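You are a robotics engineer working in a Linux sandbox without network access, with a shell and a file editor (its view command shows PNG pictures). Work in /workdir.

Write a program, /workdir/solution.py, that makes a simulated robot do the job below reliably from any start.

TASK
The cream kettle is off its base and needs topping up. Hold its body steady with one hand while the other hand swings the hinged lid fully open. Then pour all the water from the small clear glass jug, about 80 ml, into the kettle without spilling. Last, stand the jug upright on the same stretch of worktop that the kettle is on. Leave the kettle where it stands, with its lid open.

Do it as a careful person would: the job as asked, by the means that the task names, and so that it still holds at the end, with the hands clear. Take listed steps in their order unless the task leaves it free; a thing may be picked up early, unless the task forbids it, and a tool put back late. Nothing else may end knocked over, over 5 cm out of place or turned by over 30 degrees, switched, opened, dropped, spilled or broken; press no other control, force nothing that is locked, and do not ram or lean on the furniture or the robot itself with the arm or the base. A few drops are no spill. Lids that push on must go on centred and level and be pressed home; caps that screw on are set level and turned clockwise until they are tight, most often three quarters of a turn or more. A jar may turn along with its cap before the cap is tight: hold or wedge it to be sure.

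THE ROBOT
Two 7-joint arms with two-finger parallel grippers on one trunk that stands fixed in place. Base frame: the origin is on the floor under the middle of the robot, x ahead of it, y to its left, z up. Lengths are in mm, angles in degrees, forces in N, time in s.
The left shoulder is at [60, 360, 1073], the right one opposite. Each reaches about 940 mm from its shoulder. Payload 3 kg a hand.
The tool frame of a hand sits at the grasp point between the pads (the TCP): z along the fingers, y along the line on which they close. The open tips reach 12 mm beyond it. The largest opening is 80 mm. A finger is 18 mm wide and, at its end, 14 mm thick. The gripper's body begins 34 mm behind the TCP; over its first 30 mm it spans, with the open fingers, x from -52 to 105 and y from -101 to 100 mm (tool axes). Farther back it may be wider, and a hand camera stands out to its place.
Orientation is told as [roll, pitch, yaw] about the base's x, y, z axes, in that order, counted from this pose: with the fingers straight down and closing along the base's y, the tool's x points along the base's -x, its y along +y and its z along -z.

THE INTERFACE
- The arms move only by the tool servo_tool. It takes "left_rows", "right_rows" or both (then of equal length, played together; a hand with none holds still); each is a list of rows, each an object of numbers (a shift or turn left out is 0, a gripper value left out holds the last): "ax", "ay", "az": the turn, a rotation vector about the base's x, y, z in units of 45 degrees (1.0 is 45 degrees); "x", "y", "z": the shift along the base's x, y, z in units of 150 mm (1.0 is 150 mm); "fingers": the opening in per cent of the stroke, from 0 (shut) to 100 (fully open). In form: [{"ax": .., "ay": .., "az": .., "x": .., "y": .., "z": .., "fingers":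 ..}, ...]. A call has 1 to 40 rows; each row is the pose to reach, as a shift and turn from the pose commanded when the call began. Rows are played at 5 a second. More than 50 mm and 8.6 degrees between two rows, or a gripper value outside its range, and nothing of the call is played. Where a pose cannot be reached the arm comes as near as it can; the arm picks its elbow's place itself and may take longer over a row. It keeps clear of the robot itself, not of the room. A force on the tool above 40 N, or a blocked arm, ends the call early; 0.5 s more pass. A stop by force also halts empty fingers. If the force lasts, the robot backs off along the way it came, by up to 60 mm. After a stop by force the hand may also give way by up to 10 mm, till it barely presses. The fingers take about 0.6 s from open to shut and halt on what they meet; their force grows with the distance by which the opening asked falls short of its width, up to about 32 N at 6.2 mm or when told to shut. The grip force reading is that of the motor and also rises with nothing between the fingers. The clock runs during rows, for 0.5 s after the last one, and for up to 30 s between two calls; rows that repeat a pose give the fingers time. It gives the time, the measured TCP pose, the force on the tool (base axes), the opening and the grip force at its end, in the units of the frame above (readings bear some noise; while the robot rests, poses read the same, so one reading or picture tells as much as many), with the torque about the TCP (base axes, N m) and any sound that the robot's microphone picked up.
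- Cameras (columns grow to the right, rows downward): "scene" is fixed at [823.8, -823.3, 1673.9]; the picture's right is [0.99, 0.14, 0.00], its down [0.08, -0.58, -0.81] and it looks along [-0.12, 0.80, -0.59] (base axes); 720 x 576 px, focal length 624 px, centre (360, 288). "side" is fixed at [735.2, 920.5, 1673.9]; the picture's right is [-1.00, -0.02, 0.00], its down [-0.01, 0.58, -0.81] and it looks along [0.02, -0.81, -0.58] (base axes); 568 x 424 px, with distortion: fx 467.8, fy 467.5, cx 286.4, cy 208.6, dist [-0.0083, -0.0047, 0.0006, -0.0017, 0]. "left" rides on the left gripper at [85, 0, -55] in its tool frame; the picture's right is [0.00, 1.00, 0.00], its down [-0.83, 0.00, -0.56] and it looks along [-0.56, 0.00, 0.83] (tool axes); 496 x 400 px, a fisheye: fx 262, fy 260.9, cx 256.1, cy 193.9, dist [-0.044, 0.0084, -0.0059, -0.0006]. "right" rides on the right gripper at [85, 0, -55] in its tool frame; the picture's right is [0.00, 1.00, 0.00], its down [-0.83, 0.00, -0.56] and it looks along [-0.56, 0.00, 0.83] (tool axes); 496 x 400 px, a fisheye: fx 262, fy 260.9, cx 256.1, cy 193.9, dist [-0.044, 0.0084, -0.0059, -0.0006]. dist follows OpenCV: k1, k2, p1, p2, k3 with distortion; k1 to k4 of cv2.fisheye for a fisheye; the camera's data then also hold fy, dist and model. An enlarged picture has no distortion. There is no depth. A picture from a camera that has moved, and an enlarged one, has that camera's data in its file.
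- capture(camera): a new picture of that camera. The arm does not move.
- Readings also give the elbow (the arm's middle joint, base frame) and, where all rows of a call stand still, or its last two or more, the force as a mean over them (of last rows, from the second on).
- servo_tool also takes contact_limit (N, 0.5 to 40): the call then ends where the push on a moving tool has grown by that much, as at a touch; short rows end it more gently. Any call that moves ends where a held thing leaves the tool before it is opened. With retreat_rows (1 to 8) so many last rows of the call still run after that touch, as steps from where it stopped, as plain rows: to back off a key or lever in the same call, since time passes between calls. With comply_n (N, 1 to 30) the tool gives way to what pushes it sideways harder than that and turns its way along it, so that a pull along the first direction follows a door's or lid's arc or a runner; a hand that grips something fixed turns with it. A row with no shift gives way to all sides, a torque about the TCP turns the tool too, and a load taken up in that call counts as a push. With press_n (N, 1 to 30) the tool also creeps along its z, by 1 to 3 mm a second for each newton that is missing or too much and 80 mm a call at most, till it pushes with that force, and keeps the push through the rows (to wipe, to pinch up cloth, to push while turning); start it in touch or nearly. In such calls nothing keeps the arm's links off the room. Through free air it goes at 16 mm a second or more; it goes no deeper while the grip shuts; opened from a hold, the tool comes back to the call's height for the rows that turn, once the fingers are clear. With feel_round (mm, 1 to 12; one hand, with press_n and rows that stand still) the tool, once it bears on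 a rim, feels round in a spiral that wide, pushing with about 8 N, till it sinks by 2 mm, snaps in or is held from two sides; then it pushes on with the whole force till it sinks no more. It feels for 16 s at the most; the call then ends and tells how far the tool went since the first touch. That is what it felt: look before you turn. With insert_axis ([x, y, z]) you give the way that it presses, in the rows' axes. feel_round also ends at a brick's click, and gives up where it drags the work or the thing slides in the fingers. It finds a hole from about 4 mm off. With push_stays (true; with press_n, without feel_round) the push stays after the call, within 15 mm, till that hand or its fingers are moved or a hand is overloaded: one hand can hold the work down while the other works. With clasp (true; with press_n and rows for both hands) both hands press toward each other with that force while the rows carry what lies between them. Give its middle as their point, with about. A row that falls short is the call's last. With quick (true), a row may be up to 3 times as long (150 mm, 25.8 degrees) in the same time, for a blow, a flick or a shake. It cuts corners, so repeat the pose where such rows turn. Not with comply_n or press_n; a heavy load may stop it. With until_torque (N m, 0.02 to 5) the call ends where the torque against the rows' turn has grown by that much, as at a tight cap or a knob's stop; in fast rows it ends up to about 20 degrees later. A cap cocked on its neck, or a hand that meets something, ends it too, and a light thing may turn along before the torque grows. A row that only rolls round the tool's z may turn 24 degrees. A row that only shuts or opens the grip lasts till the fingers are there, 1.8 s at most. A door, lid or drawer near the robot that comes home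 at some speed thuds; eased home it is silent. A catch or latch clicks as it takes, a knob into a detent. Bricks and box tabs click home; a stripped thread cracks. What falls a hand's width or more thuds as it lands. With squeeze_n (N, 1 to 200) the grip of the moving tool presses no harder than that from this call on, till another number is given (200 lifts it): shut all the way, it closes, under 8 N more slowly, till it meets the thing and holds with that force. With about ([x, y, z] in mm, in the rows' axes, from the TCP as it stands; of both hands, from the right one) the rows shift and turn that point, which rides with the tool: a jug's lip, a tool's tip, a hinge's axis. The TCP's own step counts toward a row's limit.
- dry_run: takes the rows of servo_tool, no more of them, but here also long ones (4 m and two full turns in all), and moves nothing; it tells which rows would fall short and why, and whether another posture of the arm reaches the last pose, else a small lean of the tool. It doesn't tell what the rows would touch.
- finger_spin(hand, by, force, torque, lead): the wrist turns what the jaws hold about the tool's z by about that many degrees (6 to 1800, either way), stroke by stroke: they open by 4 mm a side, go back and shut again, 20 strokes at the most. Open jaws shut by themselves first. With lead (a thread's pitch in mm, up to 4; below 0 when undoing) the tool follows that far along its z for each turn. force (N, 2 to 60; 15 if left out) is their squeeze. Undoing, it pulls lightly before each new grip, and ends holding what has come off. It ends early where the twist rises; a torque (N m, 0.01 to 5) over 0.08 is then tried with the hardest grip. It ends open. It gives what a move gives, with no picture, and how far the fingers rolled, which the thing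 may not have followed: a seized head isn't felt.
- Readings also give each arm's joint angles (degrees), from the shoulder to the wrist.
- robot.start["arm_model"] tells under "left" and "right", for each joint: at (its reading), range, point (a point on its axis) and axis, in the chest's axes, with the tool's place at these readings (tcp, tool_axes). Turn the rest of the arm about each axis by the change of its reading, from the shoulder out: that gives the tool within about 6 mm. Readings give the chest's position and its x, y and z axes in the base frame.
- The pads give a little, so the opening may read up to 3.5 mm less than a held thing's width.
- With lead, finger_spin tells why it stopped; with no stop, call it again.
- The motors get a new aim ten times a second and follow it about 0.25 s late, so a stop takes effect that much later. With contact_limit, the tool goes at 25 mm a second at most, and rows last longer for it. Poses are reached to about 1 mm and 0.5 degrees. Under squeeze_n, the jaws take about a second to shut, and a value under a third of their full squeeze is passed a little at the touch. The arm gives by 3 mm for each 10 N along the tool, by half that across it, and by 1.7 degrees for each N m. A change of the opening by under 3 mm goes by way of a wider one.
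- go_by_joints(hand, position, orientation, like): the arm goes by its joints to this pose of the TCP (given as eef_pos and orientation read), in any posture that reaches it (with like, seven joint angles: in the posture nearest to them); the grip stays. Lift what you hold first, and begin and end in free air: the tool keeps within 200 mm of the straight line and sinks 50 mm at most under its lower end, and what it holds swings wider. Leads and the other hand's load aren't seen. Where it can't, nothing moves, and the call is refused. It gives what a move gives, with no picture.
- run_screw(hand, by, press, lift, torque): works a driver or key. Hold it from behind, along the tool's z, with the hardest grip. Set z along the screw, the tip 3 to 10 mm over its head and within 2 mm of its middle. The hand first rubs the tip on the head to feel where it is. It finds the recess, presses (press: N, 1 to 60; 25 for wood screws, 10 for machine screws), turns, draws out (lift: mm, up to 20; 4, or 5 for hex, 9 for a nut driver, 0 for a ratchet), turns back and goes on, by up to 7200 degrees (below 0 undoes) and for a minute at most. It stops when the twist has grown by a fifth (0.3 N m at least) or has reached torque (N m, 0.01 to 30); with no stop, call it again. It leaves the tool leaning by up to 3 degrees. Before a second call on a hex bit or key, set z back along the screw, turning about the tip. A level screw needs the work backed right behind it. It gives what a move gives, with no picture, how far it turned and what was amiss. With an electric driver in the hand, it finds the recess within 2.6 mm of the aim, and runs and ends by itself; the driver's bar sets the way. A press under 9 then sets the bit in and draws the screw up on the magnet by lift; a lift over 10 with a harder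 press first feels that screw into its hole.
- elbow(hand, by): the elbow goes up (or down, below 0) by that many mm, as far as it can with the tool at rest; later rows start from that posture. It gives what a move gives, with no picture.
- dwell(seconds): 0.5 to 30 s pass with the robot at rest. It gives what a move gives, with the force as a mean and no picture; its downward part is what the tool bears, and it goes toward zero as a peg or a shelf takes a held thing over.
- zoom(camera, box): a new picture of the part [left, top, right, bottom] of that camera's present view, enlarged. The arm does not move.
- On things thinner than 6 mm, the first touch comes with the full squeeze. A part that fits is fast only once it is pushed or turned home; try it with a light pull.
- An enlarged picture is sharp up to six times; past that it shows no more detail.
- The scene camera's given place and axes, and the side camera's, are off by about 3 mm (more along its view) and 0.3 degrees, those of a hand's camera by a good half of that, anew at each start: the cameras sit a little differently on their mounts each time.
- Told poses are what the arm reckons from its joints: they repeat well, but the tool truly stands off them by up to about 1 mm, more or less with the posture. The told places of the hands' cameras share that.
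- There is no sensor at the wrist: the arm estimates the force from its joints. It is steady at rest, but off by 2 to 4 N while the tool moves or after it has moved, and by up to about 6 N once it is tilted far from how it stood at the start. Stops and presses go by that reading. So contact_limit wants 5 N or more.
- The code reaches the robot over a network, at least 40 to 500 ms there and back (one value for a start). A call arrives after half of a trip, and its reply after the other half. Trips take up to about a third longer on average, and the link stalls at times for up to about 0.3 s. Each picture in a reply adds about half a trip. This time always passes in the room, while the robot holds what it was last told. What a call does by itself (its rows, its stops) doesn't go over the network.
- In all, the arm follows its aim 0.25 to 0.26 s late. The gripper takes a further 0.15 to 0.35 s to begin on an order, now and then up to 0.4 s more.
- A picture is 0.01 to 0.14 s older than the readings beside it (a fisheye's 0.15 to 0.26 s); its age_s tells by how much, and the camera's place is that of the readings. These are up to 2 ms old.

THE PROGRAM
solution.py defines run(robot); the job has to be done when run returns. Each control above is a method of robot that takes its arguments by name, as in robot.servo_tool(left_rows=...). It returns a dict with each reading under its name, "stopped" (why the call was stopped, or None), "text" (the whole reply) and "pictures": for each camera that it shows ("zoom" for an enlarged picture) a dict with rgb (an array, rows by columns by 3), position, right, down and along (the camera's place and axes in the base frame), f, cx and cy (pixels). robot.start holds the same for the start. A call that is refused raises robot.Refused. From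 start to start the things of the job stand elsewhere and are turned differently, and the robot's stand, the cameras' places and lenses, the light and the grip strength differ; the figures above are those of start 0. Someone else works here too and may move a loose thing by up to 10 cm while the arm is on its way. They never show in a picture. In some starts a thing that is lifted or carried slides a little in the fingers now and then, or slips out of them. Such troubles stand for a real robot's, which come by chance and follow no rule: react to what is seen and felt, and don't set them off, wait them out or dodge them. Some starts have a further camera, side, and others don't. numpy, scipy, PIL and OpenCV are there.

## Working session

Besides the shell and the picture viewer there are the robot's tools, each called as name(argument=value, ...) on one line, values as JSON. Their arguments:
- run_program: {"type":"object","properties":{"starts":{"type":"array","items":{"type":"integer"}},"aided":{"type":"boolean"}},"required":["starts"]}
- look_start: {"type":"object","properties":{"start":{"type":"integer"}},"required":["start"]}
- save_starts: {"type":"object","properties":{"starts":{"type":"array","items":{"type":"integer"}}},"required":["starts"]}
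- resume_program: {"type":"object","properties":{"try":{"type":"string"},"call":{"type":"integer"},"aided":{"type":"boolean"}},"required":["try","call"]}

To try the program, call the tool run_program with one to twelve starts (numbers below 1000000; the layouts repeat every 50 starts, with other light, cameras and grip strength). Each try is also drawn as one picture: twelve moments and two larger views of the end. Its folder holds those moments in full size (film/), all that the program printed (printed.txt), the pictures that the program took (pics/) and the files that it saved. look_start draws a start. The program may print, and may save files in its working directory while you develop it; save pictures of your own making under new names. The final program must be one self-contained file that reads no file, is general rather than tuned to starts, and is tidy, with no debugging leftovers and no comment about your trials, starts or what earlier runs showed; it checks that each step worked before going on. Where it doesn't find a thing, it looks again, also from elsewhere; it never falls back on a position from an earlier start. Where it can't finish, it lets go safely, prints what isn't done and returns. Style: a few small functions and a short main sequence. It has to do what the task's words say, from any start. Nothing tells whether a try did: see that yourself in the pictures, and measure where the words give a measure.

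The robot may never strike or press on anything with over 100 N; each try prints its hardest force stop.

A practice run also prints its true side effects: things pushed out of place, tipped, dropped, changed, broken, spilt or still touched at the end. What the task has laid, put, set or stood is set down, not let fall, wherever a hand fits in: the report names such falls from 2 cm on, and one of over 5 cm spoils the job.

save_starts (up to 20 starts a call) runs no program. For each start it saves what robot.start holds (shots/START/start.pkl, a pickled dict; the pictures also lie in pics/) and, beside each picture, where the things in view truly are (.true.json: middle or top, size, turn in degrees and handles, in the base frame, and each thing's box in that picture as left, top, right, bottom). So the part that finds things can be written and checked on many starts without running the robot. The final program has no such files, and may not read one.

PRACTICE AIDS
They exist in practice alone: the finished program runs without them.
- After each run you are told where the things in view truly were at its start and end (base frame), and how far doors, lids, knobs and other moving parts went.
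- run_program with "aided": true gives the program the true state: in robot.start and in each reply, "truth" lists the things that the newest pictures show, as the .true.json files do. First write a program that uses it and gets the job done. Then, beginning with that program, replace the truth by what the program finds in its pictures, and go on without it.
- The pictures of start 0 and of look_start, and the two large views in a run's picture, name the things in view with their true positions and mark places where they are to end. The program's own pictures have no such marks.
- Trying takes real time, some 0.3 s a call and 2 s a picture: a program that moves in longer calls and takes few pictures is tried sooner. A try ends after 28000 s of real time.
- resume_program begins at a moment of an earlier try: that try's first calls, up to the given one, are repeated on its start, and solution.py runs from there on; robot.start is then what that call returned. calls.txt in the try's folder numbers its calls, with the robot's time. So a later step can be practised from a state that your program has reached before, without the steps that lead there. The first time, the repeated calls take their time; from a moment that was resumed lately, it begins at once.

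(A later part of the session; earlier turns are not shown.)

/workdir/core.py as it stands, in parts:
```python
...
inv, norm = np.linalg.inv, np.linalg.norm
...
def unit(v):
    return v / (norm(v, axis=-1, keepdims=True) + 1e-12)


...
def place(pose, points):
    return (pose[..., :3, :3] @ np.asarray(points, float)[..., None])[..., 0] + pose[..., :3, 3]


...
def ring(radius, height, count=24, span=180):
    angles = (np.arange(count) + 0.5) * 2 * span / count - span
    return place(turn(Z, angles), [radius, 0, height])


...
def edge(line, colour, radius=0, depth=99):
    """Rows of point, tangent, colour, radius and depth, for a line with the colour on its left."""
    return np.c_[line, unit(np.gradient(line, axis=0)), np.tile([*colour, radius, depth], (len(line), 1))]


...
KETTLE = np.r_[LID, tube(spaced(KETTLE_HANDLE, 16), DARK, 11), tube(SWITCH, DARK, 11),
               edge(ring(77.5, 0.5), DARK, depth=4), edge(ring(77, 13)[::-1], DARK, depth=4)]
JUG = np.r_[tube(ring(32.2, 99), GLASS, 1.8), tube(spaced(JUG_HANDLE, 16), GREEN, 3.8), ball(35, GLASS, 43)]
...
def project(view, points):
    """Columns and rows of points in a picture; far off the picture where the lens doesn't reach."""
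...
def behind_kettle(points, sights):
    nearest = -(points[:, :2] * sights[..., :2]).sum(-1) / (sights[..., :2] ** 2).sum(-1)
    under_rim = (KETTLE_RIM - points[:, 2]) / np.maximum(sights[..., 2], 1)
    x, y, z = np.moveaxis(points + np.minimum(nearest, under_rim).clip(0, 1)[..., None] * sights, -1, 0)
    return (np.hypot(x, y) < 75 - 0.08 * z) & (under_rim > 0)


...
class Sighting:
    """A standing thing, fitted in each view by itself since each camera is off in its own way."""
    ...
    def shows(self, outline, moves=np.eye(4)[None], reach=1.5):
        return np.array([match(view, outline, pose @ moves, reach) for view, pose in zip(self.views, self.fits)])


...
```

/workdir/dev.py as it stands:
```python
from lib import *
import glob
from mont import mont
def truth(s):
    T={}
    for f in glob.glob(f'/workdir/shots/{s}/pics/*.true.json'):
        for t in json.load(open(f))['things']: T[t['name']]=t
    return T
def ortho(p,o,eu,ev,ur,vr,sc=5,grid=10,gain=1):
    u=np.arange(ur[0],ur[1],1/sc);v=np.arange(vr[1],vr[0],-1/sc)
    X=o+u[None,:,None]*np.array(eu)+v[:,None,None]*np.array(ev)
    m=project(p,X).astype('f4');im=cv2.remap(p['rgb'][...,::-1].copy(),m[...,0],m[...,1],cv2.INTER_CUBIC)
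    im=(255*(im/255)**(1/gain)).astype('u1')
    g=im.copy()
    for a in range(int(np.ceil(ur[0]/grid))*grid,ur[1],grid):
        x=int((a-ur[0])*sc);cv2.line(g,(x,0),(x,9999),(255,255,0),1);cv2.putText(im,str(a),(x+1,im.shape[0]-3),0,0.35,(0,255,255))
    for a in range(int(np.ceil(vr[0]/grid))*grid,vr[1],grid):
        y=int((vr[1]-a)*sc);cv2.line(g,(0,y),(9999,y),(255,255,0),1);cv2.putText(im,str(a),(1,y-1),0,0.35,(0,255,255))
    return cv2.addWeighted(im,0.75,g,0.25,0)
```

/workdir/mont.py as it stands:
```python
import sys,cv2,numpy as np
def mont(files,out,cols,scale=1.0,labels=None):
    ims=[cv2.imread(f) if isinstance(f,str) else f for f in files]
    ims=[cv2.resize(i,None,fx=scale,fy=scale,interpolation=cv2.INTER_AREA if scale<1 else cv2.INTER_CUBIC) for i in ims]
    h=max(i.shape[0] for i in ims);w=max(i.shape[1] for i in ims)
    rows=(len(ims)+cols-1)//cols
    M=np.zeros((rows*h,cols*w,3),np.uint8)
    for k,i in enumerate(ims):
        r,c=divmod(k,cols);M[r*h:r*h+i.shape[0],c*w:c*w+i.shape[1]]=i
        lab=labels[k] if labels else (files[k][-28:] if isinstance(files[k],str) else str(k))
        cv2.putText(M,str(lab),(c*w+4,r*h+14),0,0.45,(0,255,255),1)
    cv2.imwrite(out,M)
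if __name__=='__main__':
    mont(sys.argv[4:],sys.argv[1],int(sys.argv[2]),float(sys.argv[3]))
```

run_program(starts=[1,19], aided=true)

```text
start 1: the program ran to its end; ended at 303 s after 221 calls; force stops 1, the hardest at 40 N; side effects: none; picture: runs/013_start1/film.png
truly, at the start (base frame, mm): kettle middle [571.0, -181.0, 1008.0], turned -45.0 degrees; kettle lid middle [552.0, -161.0, 1109.0], turned to -0.0 degrees (shut 0.0, open 82.0); glass jug middle [625.0, 133.0, 960.0], turned 80.0 degrees; right sink unit worktop top [788.0, 27.0, 910.0], turned -90.0 degrees; kettle switch middle [519.0, -266.0, 932.0], turned to -0.0 degrees (shut 0.0, open 14.0)
truly, at the end (base frame, mm): kettle middle [562.0, -187.0, 1008.0], turned -52.0 degrees; kettle lid middle [576.0, -204.0, 1166.0], turned to 81.8 degrees (shut 0.0, open 82.0); glass jug middle [621.0, 138.0, 960.0], turned 85.0 degrees; right sink unit worktop top [788.0, 27.0, 910.0], turned -90.0 degrees
truly, parts that move: kettle lid turns from 0 (shut) to 82 (open) degrees: -0 at the start, -0 to 82 on the way, 81.8 at the end; kettle switch turns from 0 (shut) to 14 (open) degrees: -0 at the start, -0 to -0 on the way, 0 at the end; sink unit cupboard drawer slides from 0 (shut) to 475 (open) mm: 0 at the start, 0 to 0 on the way, 0 at the end
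Setback: the kettle isn't where it was.
Setback: the right arm was stopped on its way.
Done.

start 19: the program ran to its end; ended at 560 s after 401 calls; force stops 0; side effects: none; picture: runs/013_start19/film.png
truly, at the start (base frame, mm): kettle middle [544.0, 270.0, 1008.0], turned -101.0 degrees; kettle lid middle [549.0, 297.0, 1109.0], turned to -0.0 degrees (shut 0.0, open 82.0); glass jug middle [522.0, 630.0, 960.0], turned -47.0 degrees; right sink unit worktop top [573.0, 541.0, 910.0], turned -45.0 degrees
truly, at the end (base frame, mm): kettle middle [539.0, 269.0, 1008.0], turned -102.0 degrees; kettle lid middle [535.0, 248.0, 1166.0], turned to 81.9 degrees (shut 0.0, open 82.0); glass jug middle [522.0, 630.0, 960.0], turned -47.0 degrees; right sink unit worktop top [573.0, 541.0, 910.0], turned -45.0 degrees
truly, parts that move: kettle lid turns from 0 (shut) to 82 (open) degrees: -0 at the start, -0 to 81.9 on the way, 81.9 at the end; kettle switch turns from 0 (shut) to 14 (open) degrees: -0 at the start, -0 to -0 on the way, 0 at the end; sink unit cupboard drawer slides from 0 (shut) to 475 (open) mm: 0 at the start, 0 to 0 on the way, 0 at the end
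Setback: the kettle isn't where it was.
Setback: the kettle isn't where it was.
Setback: the kettle isn't where it was.
Setback: the kettle isn't where it was.
Setback: the kettle isn't where it was.
Setback: the kettle isn't where it was.
Setback: the kettle isn't where it was.
Setback: the kettle isn't where it was.
Setback: the kettle isn't where it was.
Setback: the lid didn't come all the way up.
Not done: pouring the water, standing the jug down.
```

```bash
cd /workdir; cat runs/013_start1/log.txt; grep -v -e capture -e zoom runs/013_start1/trace.txt | cut -c1-230 | head -42; head -12 runs/013_start19/log.txt; tail -5 runs/013_start19/log.txt;  grep -v -e capture -e zoom runs/013_start19/trace.txt | cut -c1-230 | tail -22
```

```text
12 K err 0.6 -1.6 0.1 [0.41, 0.48, 0.26, 0.32]  lid 0/-0.0
16 J err -2.2 -0.4 -0.8 [0.56, 0.61, 0.75, 0.76]  water True
16 plan lid left spout [3.86, 3.86]
25 K err 0.1 -0.7 7.1 [0.41, 0.48, 0.2, 0.32]  lid 0/-0.0
35 K err 0.8 -1.3 -0.2 [0.41, 0.47, 0.25, 0.32]  lid 0/-0.0
39 J err -2.2 -0.6 -0.8 [0.56, 0.61, 0.75, 0.76]  water True
39 plan lid left spout [3.84, 4.02]
49 K err 0.6 -0.8 4.1 [0.42, 0.48, 0.18, 0.31]  lid 0/-0.0
59 K err 1.7 -3.2 -0.3 [0.4, 0.12, 0.13, 0.31]  lid 0/-0.0
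79 K err 1.0 -1.7 -1.2 [0.3, 0.35, 0.21, 0.3]  lid 0/81.9
83 J err -2.5 -0.6 -0.7 [0.52, 0.61, 0.75, 0.76]  water True
83 plan lid left spout [3.82, 3.93]
93 K err 1.0 -1.3 0.3 [0.31, 0.35, 0.15, 0.31]  lid 0/81.9
111 K err 0.8 -2.2 0.7 [0.41, 0.47, 0.25, 0.31]  lid 0/-0.0
115 J err -2.5 -0.6 -0.9 [0.56, 0.61, 0.75, 0.76]  water True
115 plan lid left spout [3.88, 3.83]
125 K err 0.3 -1.5 4.9 [0.42, 0.48, 0.17, 0.31]  lid 0/-0.0
135 K err 1.9 -2.7 -0.5 [0.39, 0.11, 0.13, 0.31]  lid 0/-0.0
156 K err 0.8 -1.8 -1.1 [0.27, 0.34, 0.21, 0.31]  lid 86/81.8
160 J err -2.4 -0.6 -0.7 [0.55, 0.61, 0.75, 0.76]  water True
160 plan jug left 2.0+5.5 a45 az149 cam- h116 to-73 dq53 aside -33
170 J err -0.0 5.3 -3.7 [0.56, 0.62, 0.33, 0.38]  water False
182 K err 1.0 -0.8 0.5 [0.26, 0.33, 0.08, 0.31]  lid 0/81.8
185 held mid off [-1.0, 2.0, 1.0] tilt 83 83 gap 63.1
193 held end off [-2.0, 1.0, 1.0] tilt 124 124 gap 62.9
204 held down off [1.0, 2.0, -2.0] tilt 0 0 gap 62.9
217 K err 0.7 -1.9 -0.6 [0.27, 0.34, 0.21, 0.31]  lid 86/81.8
221 J err -2.5 -0.1 -0.4 [0.61, 0.62, 0.75, 0.75]  water False
3 2.8 go_by l dq 0.2 [409.9, 420.8, 1420.3] F [0.0, 0.8, -0.1] gap 80.1 q [2, -24, -8, 90, -3, 114, -31]  
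4 4.3 go_by r dq 0.9 [409.7, -419.6, 1419.7] F [0.0, -0.3, 0.7] gap 80.1 q [1, -24, -7, 90, -3, 114, -31]  
17 34.8 go_by l dq 0.3 [634.8, 294.8, 1398.8] F [1.7, 1.4, -0.3] gap 80.1 q [18, -15, 1, 108, -64, 58, 3]  
18 37.0 go_by l dq 3.6 [453.4, -75.1, 1132.1] F [-0.3, -0.9, -2.5] gap 80.1 q [29, -6, 12, 126, -125, 2, 38]  
26 40.6 go_by l dq 1.3 [634.0, 293.6, 1401.1] F [0.2, -0.9, -2.0] gap 80.1 q [14, -15, 4, 108, -64, 58, 3]  
27 42.8 go_by l dq 0.4 [409.5, 420.5, 1420.4] F [0.2, 1.8, 0.3] gap 80.1 q [2, -24, -8, 90, -4, 114, -31]  
40 63.6 go_by l dq 1.7 [572.8, 256.7, 1316.1] F [-0.6, -1.0, -1.0] gap 80.1 q [14, -18, -1, 108, -2, 69, -51]  
41 65.4 go_by l dq 3.1 [583.3, 60.4, 1212.1] F [0.2, -0.8, -0.3] gap 80.1 q [25, -12, 5, 127, 0, 23, -71]  
42 67.2 go_by l dq 2.7 [459.7, -69.4, 1131.9] F [0.4, -0.1, -0.6] gap 80.1 q [38, -5, 9, 145, 0, -22, -90]  
50 70.1 servo l n3 [459.8, -69.5, 1132.2] F [-0.2, -0.2, -1.1] gap 35.9 q [38, -5, 9, 145, 0, -21, -89]  
51 73.4 servo l n4 [491.7, -111.6, 1103.0] F [-0.6, -1.7, -1.4] gap 35.9 q [34, 8, 22, 134, 30, -26, -114]  
52 75.2 servo l n3 [492.6, -111.5, 1106.5] F [2.5, 0.3, 0.7] gap 9.5 q [33, 8, 22, 134, 30, -27, -112]  
53 78.2 go_by r dq 0.5 [566.1, -178.3, 1182.5] F [-0.6, 1.1, -0.5] gap 80.1 q [12, 8, -4, 93, 30, 102, -127]  
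60 80.8 servo r n3 [566.1, -178.4, 1182.5] F [-0.9, 1.0, -0.8] gap 55.9 q [12, 8, -4, 93, 30, 102, -127]  
61 83.9 servo r n4 [539.3, -154.6, 1135.2] F [-0.3, 0.1, -1.5] gap 55.9 q [14, 4, -2, 105, 31, 93, -127]  
62 86.9 servo r n3 [539.8, -154.4, 1135.0] F [-1.1, 2.2, -0.9] gap 23.6 q [14, 4, -2, 105, 31, 93, -127]  
63 92.2 servo r n24 [597.7, -217.5, 1190.7] F [-1.9, 0.6, 6.5] gap 23.5 q [10, 10, -5, 88, 23, 100, -128]  
64 94.2 servo r n3 [597.6, -217.5, 1190.7] F [0.0, 0.5, 2.0] gap 51.3 q [10, 10, -5, 89, 23, 100, -128]  
65 95.8 servo r n5 [617.2, -236.5, 1240.8] F [-0.1, -0.3, -0.6] gap 51.3 q [8, 15, -5, 74, 24, 109, -126]  
66 98.8 go_by r dq 0.4 [410.1, -420.2, 1419.6] F [-0.1, 0.7, 0.7] gap 51.3 q [2, -24, -7, 90, -3, 114, -31]  
67 100.8 servo l n3 [492.7, -111.8, 1106.5] F [0.5, -1.2, -2.8] gap 36.6 q [33, 8, 22, 134, 30, -26, -112]  
68 102.3 servo l n5 [451.8, -75.4, 1130.8] F [-0.1, -2.3, -2.7] gap 36.6 q [33, -4, 22, 144, 29, -23, -109]  
69 104.2 go_by l dq 1.5 [555.9, 4.8, 1217.3] F [-1.5, -1.0, -1.1] gap 36.6 q [21, -11, 14, 126, 19, 23, -84]  
70 106.1 go_by l dq 0.5 [563.0, 202.1, 1320.3] F [-0.3, -1.9, 0.5] gap 36.6 q [12, -17, 3, 107, 7, 69, -57]  
71 108.1 go_by l dq 0.2 [409.6, 420.2, 1419.5] F [-0.3, 0.4, -0.7] gap 36.6 q [2, -24, -7, 90, -3, 114, -31]  
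84 125.9 go_by l dq 2.7 [579.7, 288.7, 1317.7] F [-2.3, 1.2, -1.2] gap 36.6 q [11, -17, -1, 108, -7, 69, -47]  
85 127.7 go_by l dq 1.7 [602.0, 91.1, 1213.7] F [-0.2, -0.2, -2.8] gap 36.6 q [24, -11, 2, 127, -11, 23, -63]  
86 129.6 go_by l dq 4.2 [462.1, -66.7, 1132.1] F [0.9, 0.1, -1.1] gap 36.6 q [33, -5, 9, 145, -18, -22, -76]  
94 131.8 servo l n3 [462.0, -66.7, 1132.2] F [0.2, -0.6, -1.7] gap 36.6 q [33, -5, 9, 145, -18, -22, -76]  
95 135.0 servo l n4 [495.7, -107.0, 1103.1] F [-0.1, 0.9, -1.4] gap 36.6 q [33, 6, 15, 136, 2, -24, -93]  
96 136.5 servo l n3 [496.1, -106.6, 1105.5] F [0.9, 0.3, 1.8] gap 7.7 q [33, 6, 15, 136, 3, -25, -93]  
97 139.2 go_by r dq 9.5 [554.8, -205.0, 1211.1] F [-0.2, 0.1, 0.0] gap 51.3 q [5, 3, 1, 95, 27, 101, -115] stopped (right hand): the force on the tool passed its limit at 40 N (the readings are from after the stop); the commanded 
98 142.0 go_by r dq 0.2 [409.7, -420.6, 1420.3] F [0.2, -1.1, -0.1] gap 50.3 q [2, -24, -8, 90, -3, 114, -31]  click
99 143.5 servo l n3 [496.5, -106.5, 1105.7] F [0.1, 0.6, -2.2] gap 35.4 q [33, 6, 15, 136, 2, -25, -93]  
100 145.1 servo l n5 [460.9, -67.6, 1132.7] F [0.4, -1.1, -2.3] gap 35.4 q [31, -5, 14, 146, -8, -23, -82]  
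101 146.9 go_by l dq 3.1 [593.5, 75.5, 1212.2] F [1.2, -1.6, -2.4] gap 35.4 q [18, -12, 10, 127, -4, 23, -66]  
102 148.8 go_by l dq 0.3 [576.5, 270.8, 1316.8] F [-0.2, -0.8, -0.7] gap 35.4 q [12, -18, 0, 108, -5, 69, -48]  
103 150.6 go_by l dq 0.7 [409.4, 420.4, 1420.2] F [-0.7, -0.3, -1.3] gap 35.4 q [1, -24, -7, 90, -3, 114, -31]  
116 167.9 go_by l dq 0.2 [574.7, 265.7, 1316.0] F [-0.1, -0.5, -1.5] gap 35.4 q [12, -18, 0, 108, -4, 69, -49]  
117 169.7 go_by l dq 0.5 [588.5, 69.2, 1211.1] F [-1.1, 0.4, -1.8] gap 35.4 q [22, -12, 6, 127, -4, 23, -67]  
118 171.5 go_by l dq 7.9 [459.1, -68.3, 1131.6] F [2.0, -0.9, -0.7] gap 35.4 q [26, -6, 20, 146, -6, -22, -83]  
126 173.9 servo l n3 [459.0, -68.3, 1131.5] F [2.1, -0.7, -0.7] gap 35.4 q [26, -6, 20, 146, -6, -22, -83]  
12 K err -2.4 -1.1 -0.2 [0.43, 0.4, 0.38, 0.31]  lid 0/-0.0
15 J err -1.0 2.0 0.3 [0.73, -0.04, 0.76, 0.55]  water True
15 plan lid right handle [2.17, 2.55]
24 K err -3.4 -0.9 -0.4 [0.41, 0.25, 0.38, 0.31]  lid 0/-0.0
34 K err -5.6 -3.1 -0.2 [0.18, 0.11, 0.13, 0.27] UNSURE lid 0/-0.0
47 K err -2.5 -1.1 -0.3 [0.43, 0.4, 0.38, 0.31]  lid 0/-0.0
50 J err -0.8 2.3 0.4 [0.73, -0.06, 0.76, 0.54]  water True
50 plan lid right handle [2.21, 2.64]
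59 K err -3.2 -0.7 -0.3 [0.38, 0.24, 0.38, 0.31]  lid 0/-0.0
69 K err -7.8 -4.9 -0.5 [0.22, 0.14, 0.14, 0.27] UNSURE lid 0/-0.0
82 K err -2.9 -0.9 -0.3 [0.43, 0.41, 0.38, 0.31]  lid 0/-0.0
85 J err -1.0 2.0 0.4 [0.73, -0.06, 0.76, 0.54]  water True
364 K err -7.2 -4.8 0.0 [0.21, 0.15, 0.15, 0.29]  lid 0/-0.0
383 K err -3.1 -0.9 -0.4 [0.38, 0.4, 0.33, 0.31]  lid 0/81.9
386 J err -100.5 159.1 -32.8 [0.19, -0.04, 0.08, 0.08] UNSURE water False
396 K err -2.6 -0.4 -0.6 [0.37, 0.34, 0.19, 0.3]  lid 84/81.9
399 J err -2.1 2.7 1.6 [0.73, 0.0, 0.73, 0.54]  water False
334 455.9 go_by r dq 0.1 [409.9, -420.0, 1420.4] F [-0.9, 0.2, 0.2] gap 51.0 q [2, -24, -7, 90, -3, 114, -31]  
346 479.9 go_by r dq 1.1 [551.8, -117.6, 1264.1] F [-1.7, -1.7, 1.9] gap 51.0 q [14, -1, 0, 96, 35, 91, -74]  
347 482.4 go_by r dq 3.0 [544.7, 116.6, 1075.3] F [-0.9, 0.4, 2.2] gap 51.0 q [20, 22, 12, 103, 73, 67, -116]  
355 485.9 servo r n3 [544.7, 116.7, 1075.4] F [-0.8, -0.3, 1.3] gap 55.9 q [20, 22, 12, 103, 73, 67, -116]  
356 489.7 servo r n7 [519.1, 183.4, 1047.2] F [-2.1, -1.5, 2.1] gap 55.9 q [25, 26, 15, 100, 76, 59, -117]  
357 491.3 servo r n3 [519.2, 183.1, 1047.4] F [-2.5, -1.1, 2.3] gap 23.0 q [25, 26, 15, 100, 76, 59, -117]  
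358 493.8 go_by l dq 2.5 [554.5, 319.4, 1194.8] F [-0.2, 0.2, 1.1] gap 80.0 q [10, -11, -7, 113, 4, 79, -102]  
365 497.2 servo l n3 [554.5, 320.1, 1195.2] F [0.2, 0.0, 1.2] gap 56.0 q [10, -12, -7, 113, 4, 79, -102]  
366 500.5 servo l n4 [549.3, 319.5, 1135.6] F [-0.9, -0.8, 0.9] gap 56.0 q [10, -12, -7, 122, 4, 71, -102]  
367 503.7 servo l n3 [550.3, 319.4, 1136.0] F [2.9, 0.3, 0.2] gap 23.1 q [10, -12, -7, 122, 4, 71, -102]  
368 509.1 servo l n24 [530.0, 234.6, 1194.1] F [7.6, 0.8, 11.1] gap 23.4 q [14, -10, 13, 115, -33, 86, -71]  
369 512.0 servo l n3 [530.9, 234.3, 1193.9] F [-1.9, 0.4, -2.2] gap 51.4 q [14, -10, 13, 115, -33, 86, -70]  
370 513.6 servo l n5 [520.1, 199.1, 1235.5] F [-0.9, 0.3, -1.1] gap 51.4 q [16, -9, 16, 107, -32, 93, -71]  
371 516.1 go_by l dq 0.8 [411.2, 419.6, 1420.0] F [-0.2, -0.1, 0.0] gap 51.4 q [1, -24, -7, 90, -3, 114, -31]  
372 517.8 servo r n3 [519.2, 182.8, 1047.3] F [-1.3, -0.8, 1.1] gap 51.0 q [25, 26, 15, 100, 76, 59, -117]  
373 519.6 servo r n6 [544.2, 117.6, 1075.2] F [-2.2, -0.7, 1.1] gap 51.0 q [20, 21, 13, 103, 73, 67, -116]  
374 522.1 go_by r dq 0.5 [553.5, -116.0, 1260.4] F [-0.1, -1.8, 1.2] gap 51.0 q [11, -1, 2, 96, 35, 91, -74]  
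375 524.0 go_by r dq 0.7 [409.6, -420.1, 1419.4] F [-1.1, -0.2, -1.9] gap 51.0 q [1, -24, -7, 90, -3, 114, -31]  
387 539.7 go_by l dq 1.1 [480.6, 170.1, 1389.7] F [-1.0, -0.2, -0.3] gap 51.4 q [7, -9, 15, 80, 2, 108, 22]  
388 541.8 go_by r dq 1.1 [479.7, -169.8, 1389.2] F [-0.6, -0.8, 1.9] gap 51.0 q [7, -9, 15, 80, 2, 108, 22]  
400 557.5 go_by l dq 1.1 [409.9, 419.7, 1420.1] F [-0.7, -0.6, -0.3] gap 51.4 q [1, -24, -7, 90, -3, 114, -31]  
401 559.6 go_by r dq 1.0 [409.6, -419.8, 1420.0] F [1.2, 1.3, 0.8] gap 51.0 q [1, -24, -7, 90, -3, 114, -31]  
```

View /workdir/runs/013_start1/film.png

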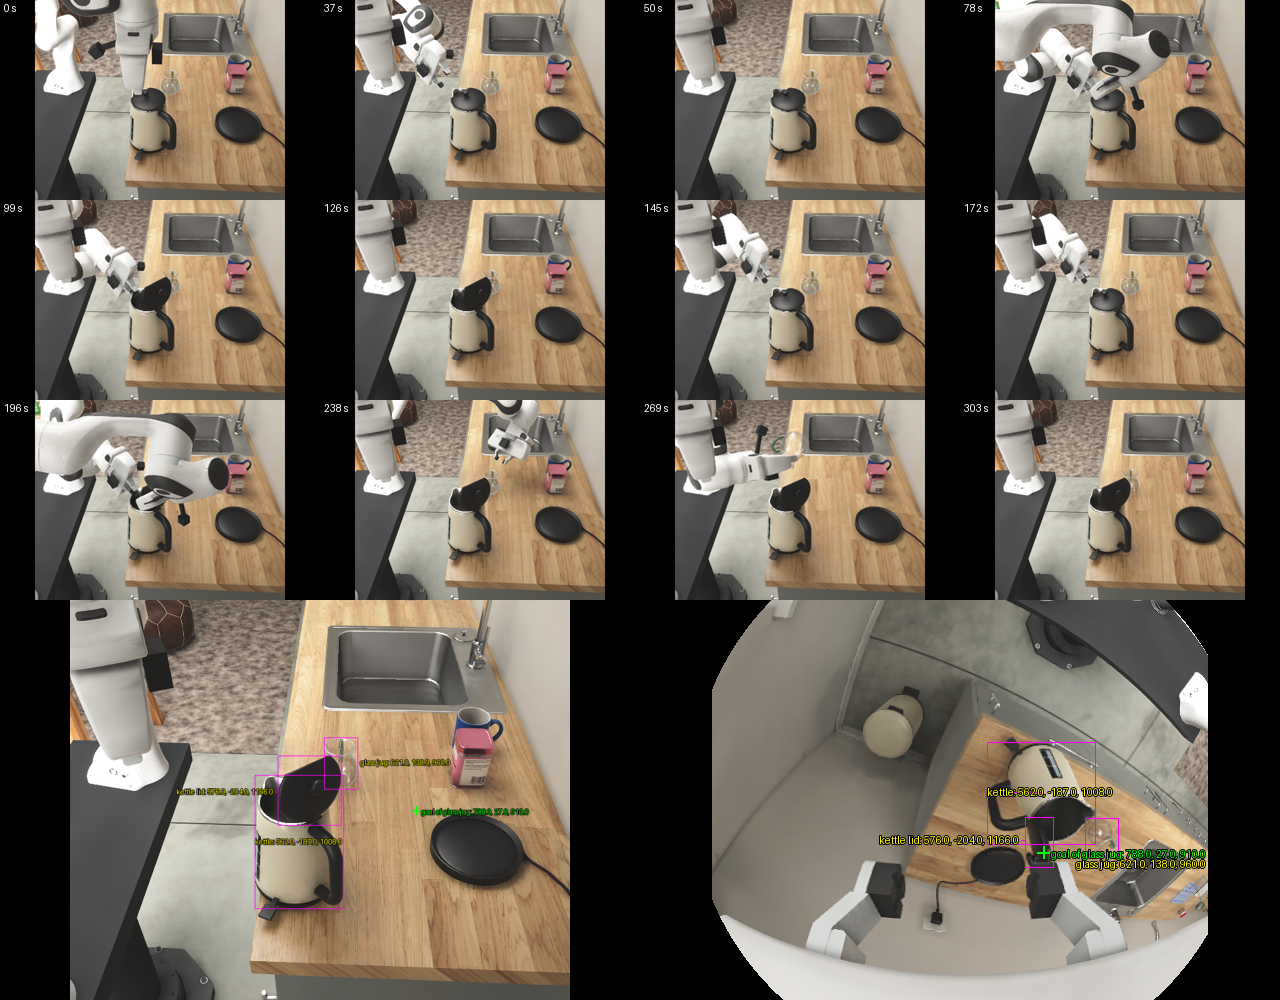

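```bash
cd /workdir && cat > sg.py <<'EOF'
from core import *
import dev,pickle,glob,sys
def load(f):
    d=pickle.load(open(f,'rb'))
    for v in d['views']: v['rgb']=cv2.imdecode(v['rgb'],1);v['logs']=np.log(v['rgb'].astype(np.float32)+12)
    return d
def draw(v,outline,P,size=400,zoom=0.7):
    c,t,ti,r,d=np.split(outline,[3,6,9,10],1);s=place(inv(P),v['position'])-c;n=unit(np.cross(t,s))
    vis=~behind_kettle(c,s[None])[0] if outline is KETTLE else np.ones(len(c),bool)
    a=np.transpose(project(v,place(P,c+r*n)));b=a[a[:,0]>-50] if (a[:,0]>-50).sum()>2 else np.array([[0,0],[400,400]]);m=(b.max(0)+b.min(0))/2;h=min(300,(b.max(0)-b.min(0)).max()*zoom);k=size/2/h
    im=cv2.warpAffine(v['rgb'][...,::-1].copy(),np.array([[k,0,(h-m[0])*k],[0,k,(h-m[1])*k]]),(size,size),flags=cv2.INTER_CUBIC)
    for p in (a[vis]-m+h)*k: cv2.circle(im,tuple(np.round(p).astype(int).tolist()),1,(0,0,255),-1)
    return im
if __name__=='__main__':
    ims=[];L=[]
    for a in sys.argv[1:]:
        r,n=a.split(':');d=load(f'runs/{r}/sight{int(n):02d}.pkl')
        for v,P in zip(d['views'],d['fits']): ims.append(draw(v,KETTLE if d['name']=='K' else JUG,P,330));L.append(a+' '+v['camera'])
    dev.mont(ims,'v/a.png',4,labels=L)
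EOF
python3 sg.py 013_start1:3 013_start1:8 013_start1:17 013_start19:4
```

```text
(no output)
```

View /workdir/v/a.png

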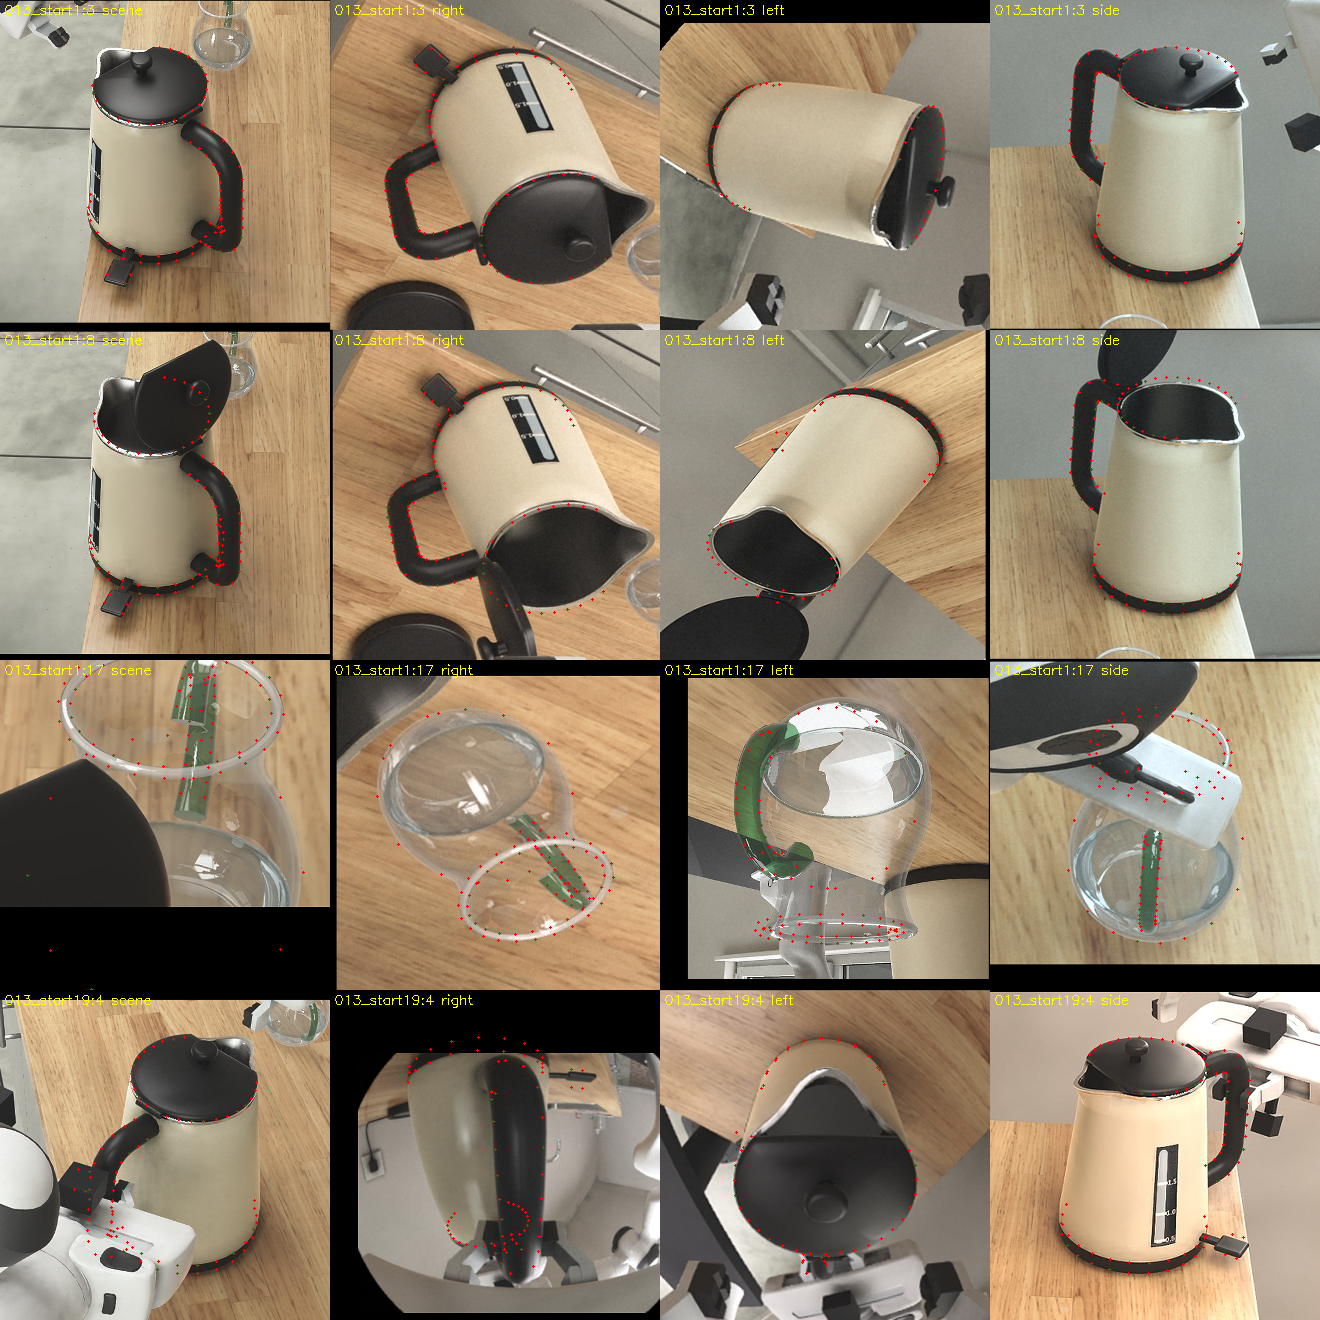

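```bash
cd /workdir && ls runs/013_start1/pics | grep png | head -24 | tr '\n' ' '; head -20 runs/013_start1/calls.txt | cut -c1-80 | tail -8; cat > st1.py <<'EOF'
from sg import *
np.set_printoptions(suppress=True,precision=2,linewidth=150)
for r in('013_start1','013_start19'):
    for f in sorted(glob.glob(f'runs/{r}/sight*.pkl'))[-7:]:
        d=load(f)
        if d['name']=='J':
            S=Sighting.__new__(Sighting);S.views,S.fits=d['views'],d['fits']
            print(f,d['empty'],*[S.shows(edge(ring(a,b),WATER,depth=2))[:,0] for a,b in((35.5,9),(38,15),(39.5,22.5))])
EOF
python3 st1.py
```

```text
000_left.png 000_right.png 000_scene.png 000_side.png 001_left.png 002_right.png 005_scene.png 006_right.png 007_left.png 008_side.png 009_zoom.png 011_zoom.png 012_zoom.png 013_zoom.png 014_zoom.png 015_zoom.png 016_zoom.png 017_zoom.png 021_scene.png 022_right.png 023_left.png 024_side.png 025_zoom.png 026_zoom.png 13 26.1 s zoom
14 26.2 s zoom
15 26.3 s zoom
16 26.4 s zoom
17 34.8 s go_by_joints
18 37.0 s go_by_joints
19 37.0 s capture
20 37.1 s capture
runs/013_start1/sight16.pkl False [-0.05  0.32  0.24  0.31] [-0.05  0.25  0.17  0.27] [0.08 0.38 0.34 0.34]
runs/013_start1/sight17.pkl False [-0.03  0.32  0.06  0.29] [-0.05  0.25 -0.01  0.23] [0.   0.37 0.04 0.25]
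runs/013_start1/sight23.pkl True [-0.02  0.3   0.17  0.24] [-0.04  0.07  0.05  0.1 ] [-0.03 -0.12 -0.12 -0.02]
runs/013_start19/sight40.pkl False [ 0.35  0.05  0.13 -0.04] [ 0.16  0.06  0.14 -0.08] [0.25 0.05 0.63 0.15]
runs/013_start19/sight44.pkl False [0.06 0.07 0.21 0.07] [-0.02  0.01  0.34  0.13] [ 0.07 -0.11  0.43  0.17]
runs/013_start19/sight46.pkl False [ 0.36  0.    0.25 -0.04] [ 0.16  0.    0.13 -0.08] [0.25 0.   0.26 0.17]
```

```bash
cd /workdir && python3 - <<'EOF'
from sg import *
ims=[]
for f in('013_start1/sight16','013_start1/sight23','013_start19/sight46'):
    d=load(f'runs/{f}.pkl')
    for v,P in zip(d['views'],d['fits']):
        ims.append(dev.ortho(v,place(P,[0,0,22.5]),X,Y,(-60,60),(-60,60),2.6,200))
dev.mont(ims,'v/a.png',4)
EOF
```

```text
(no output)
```

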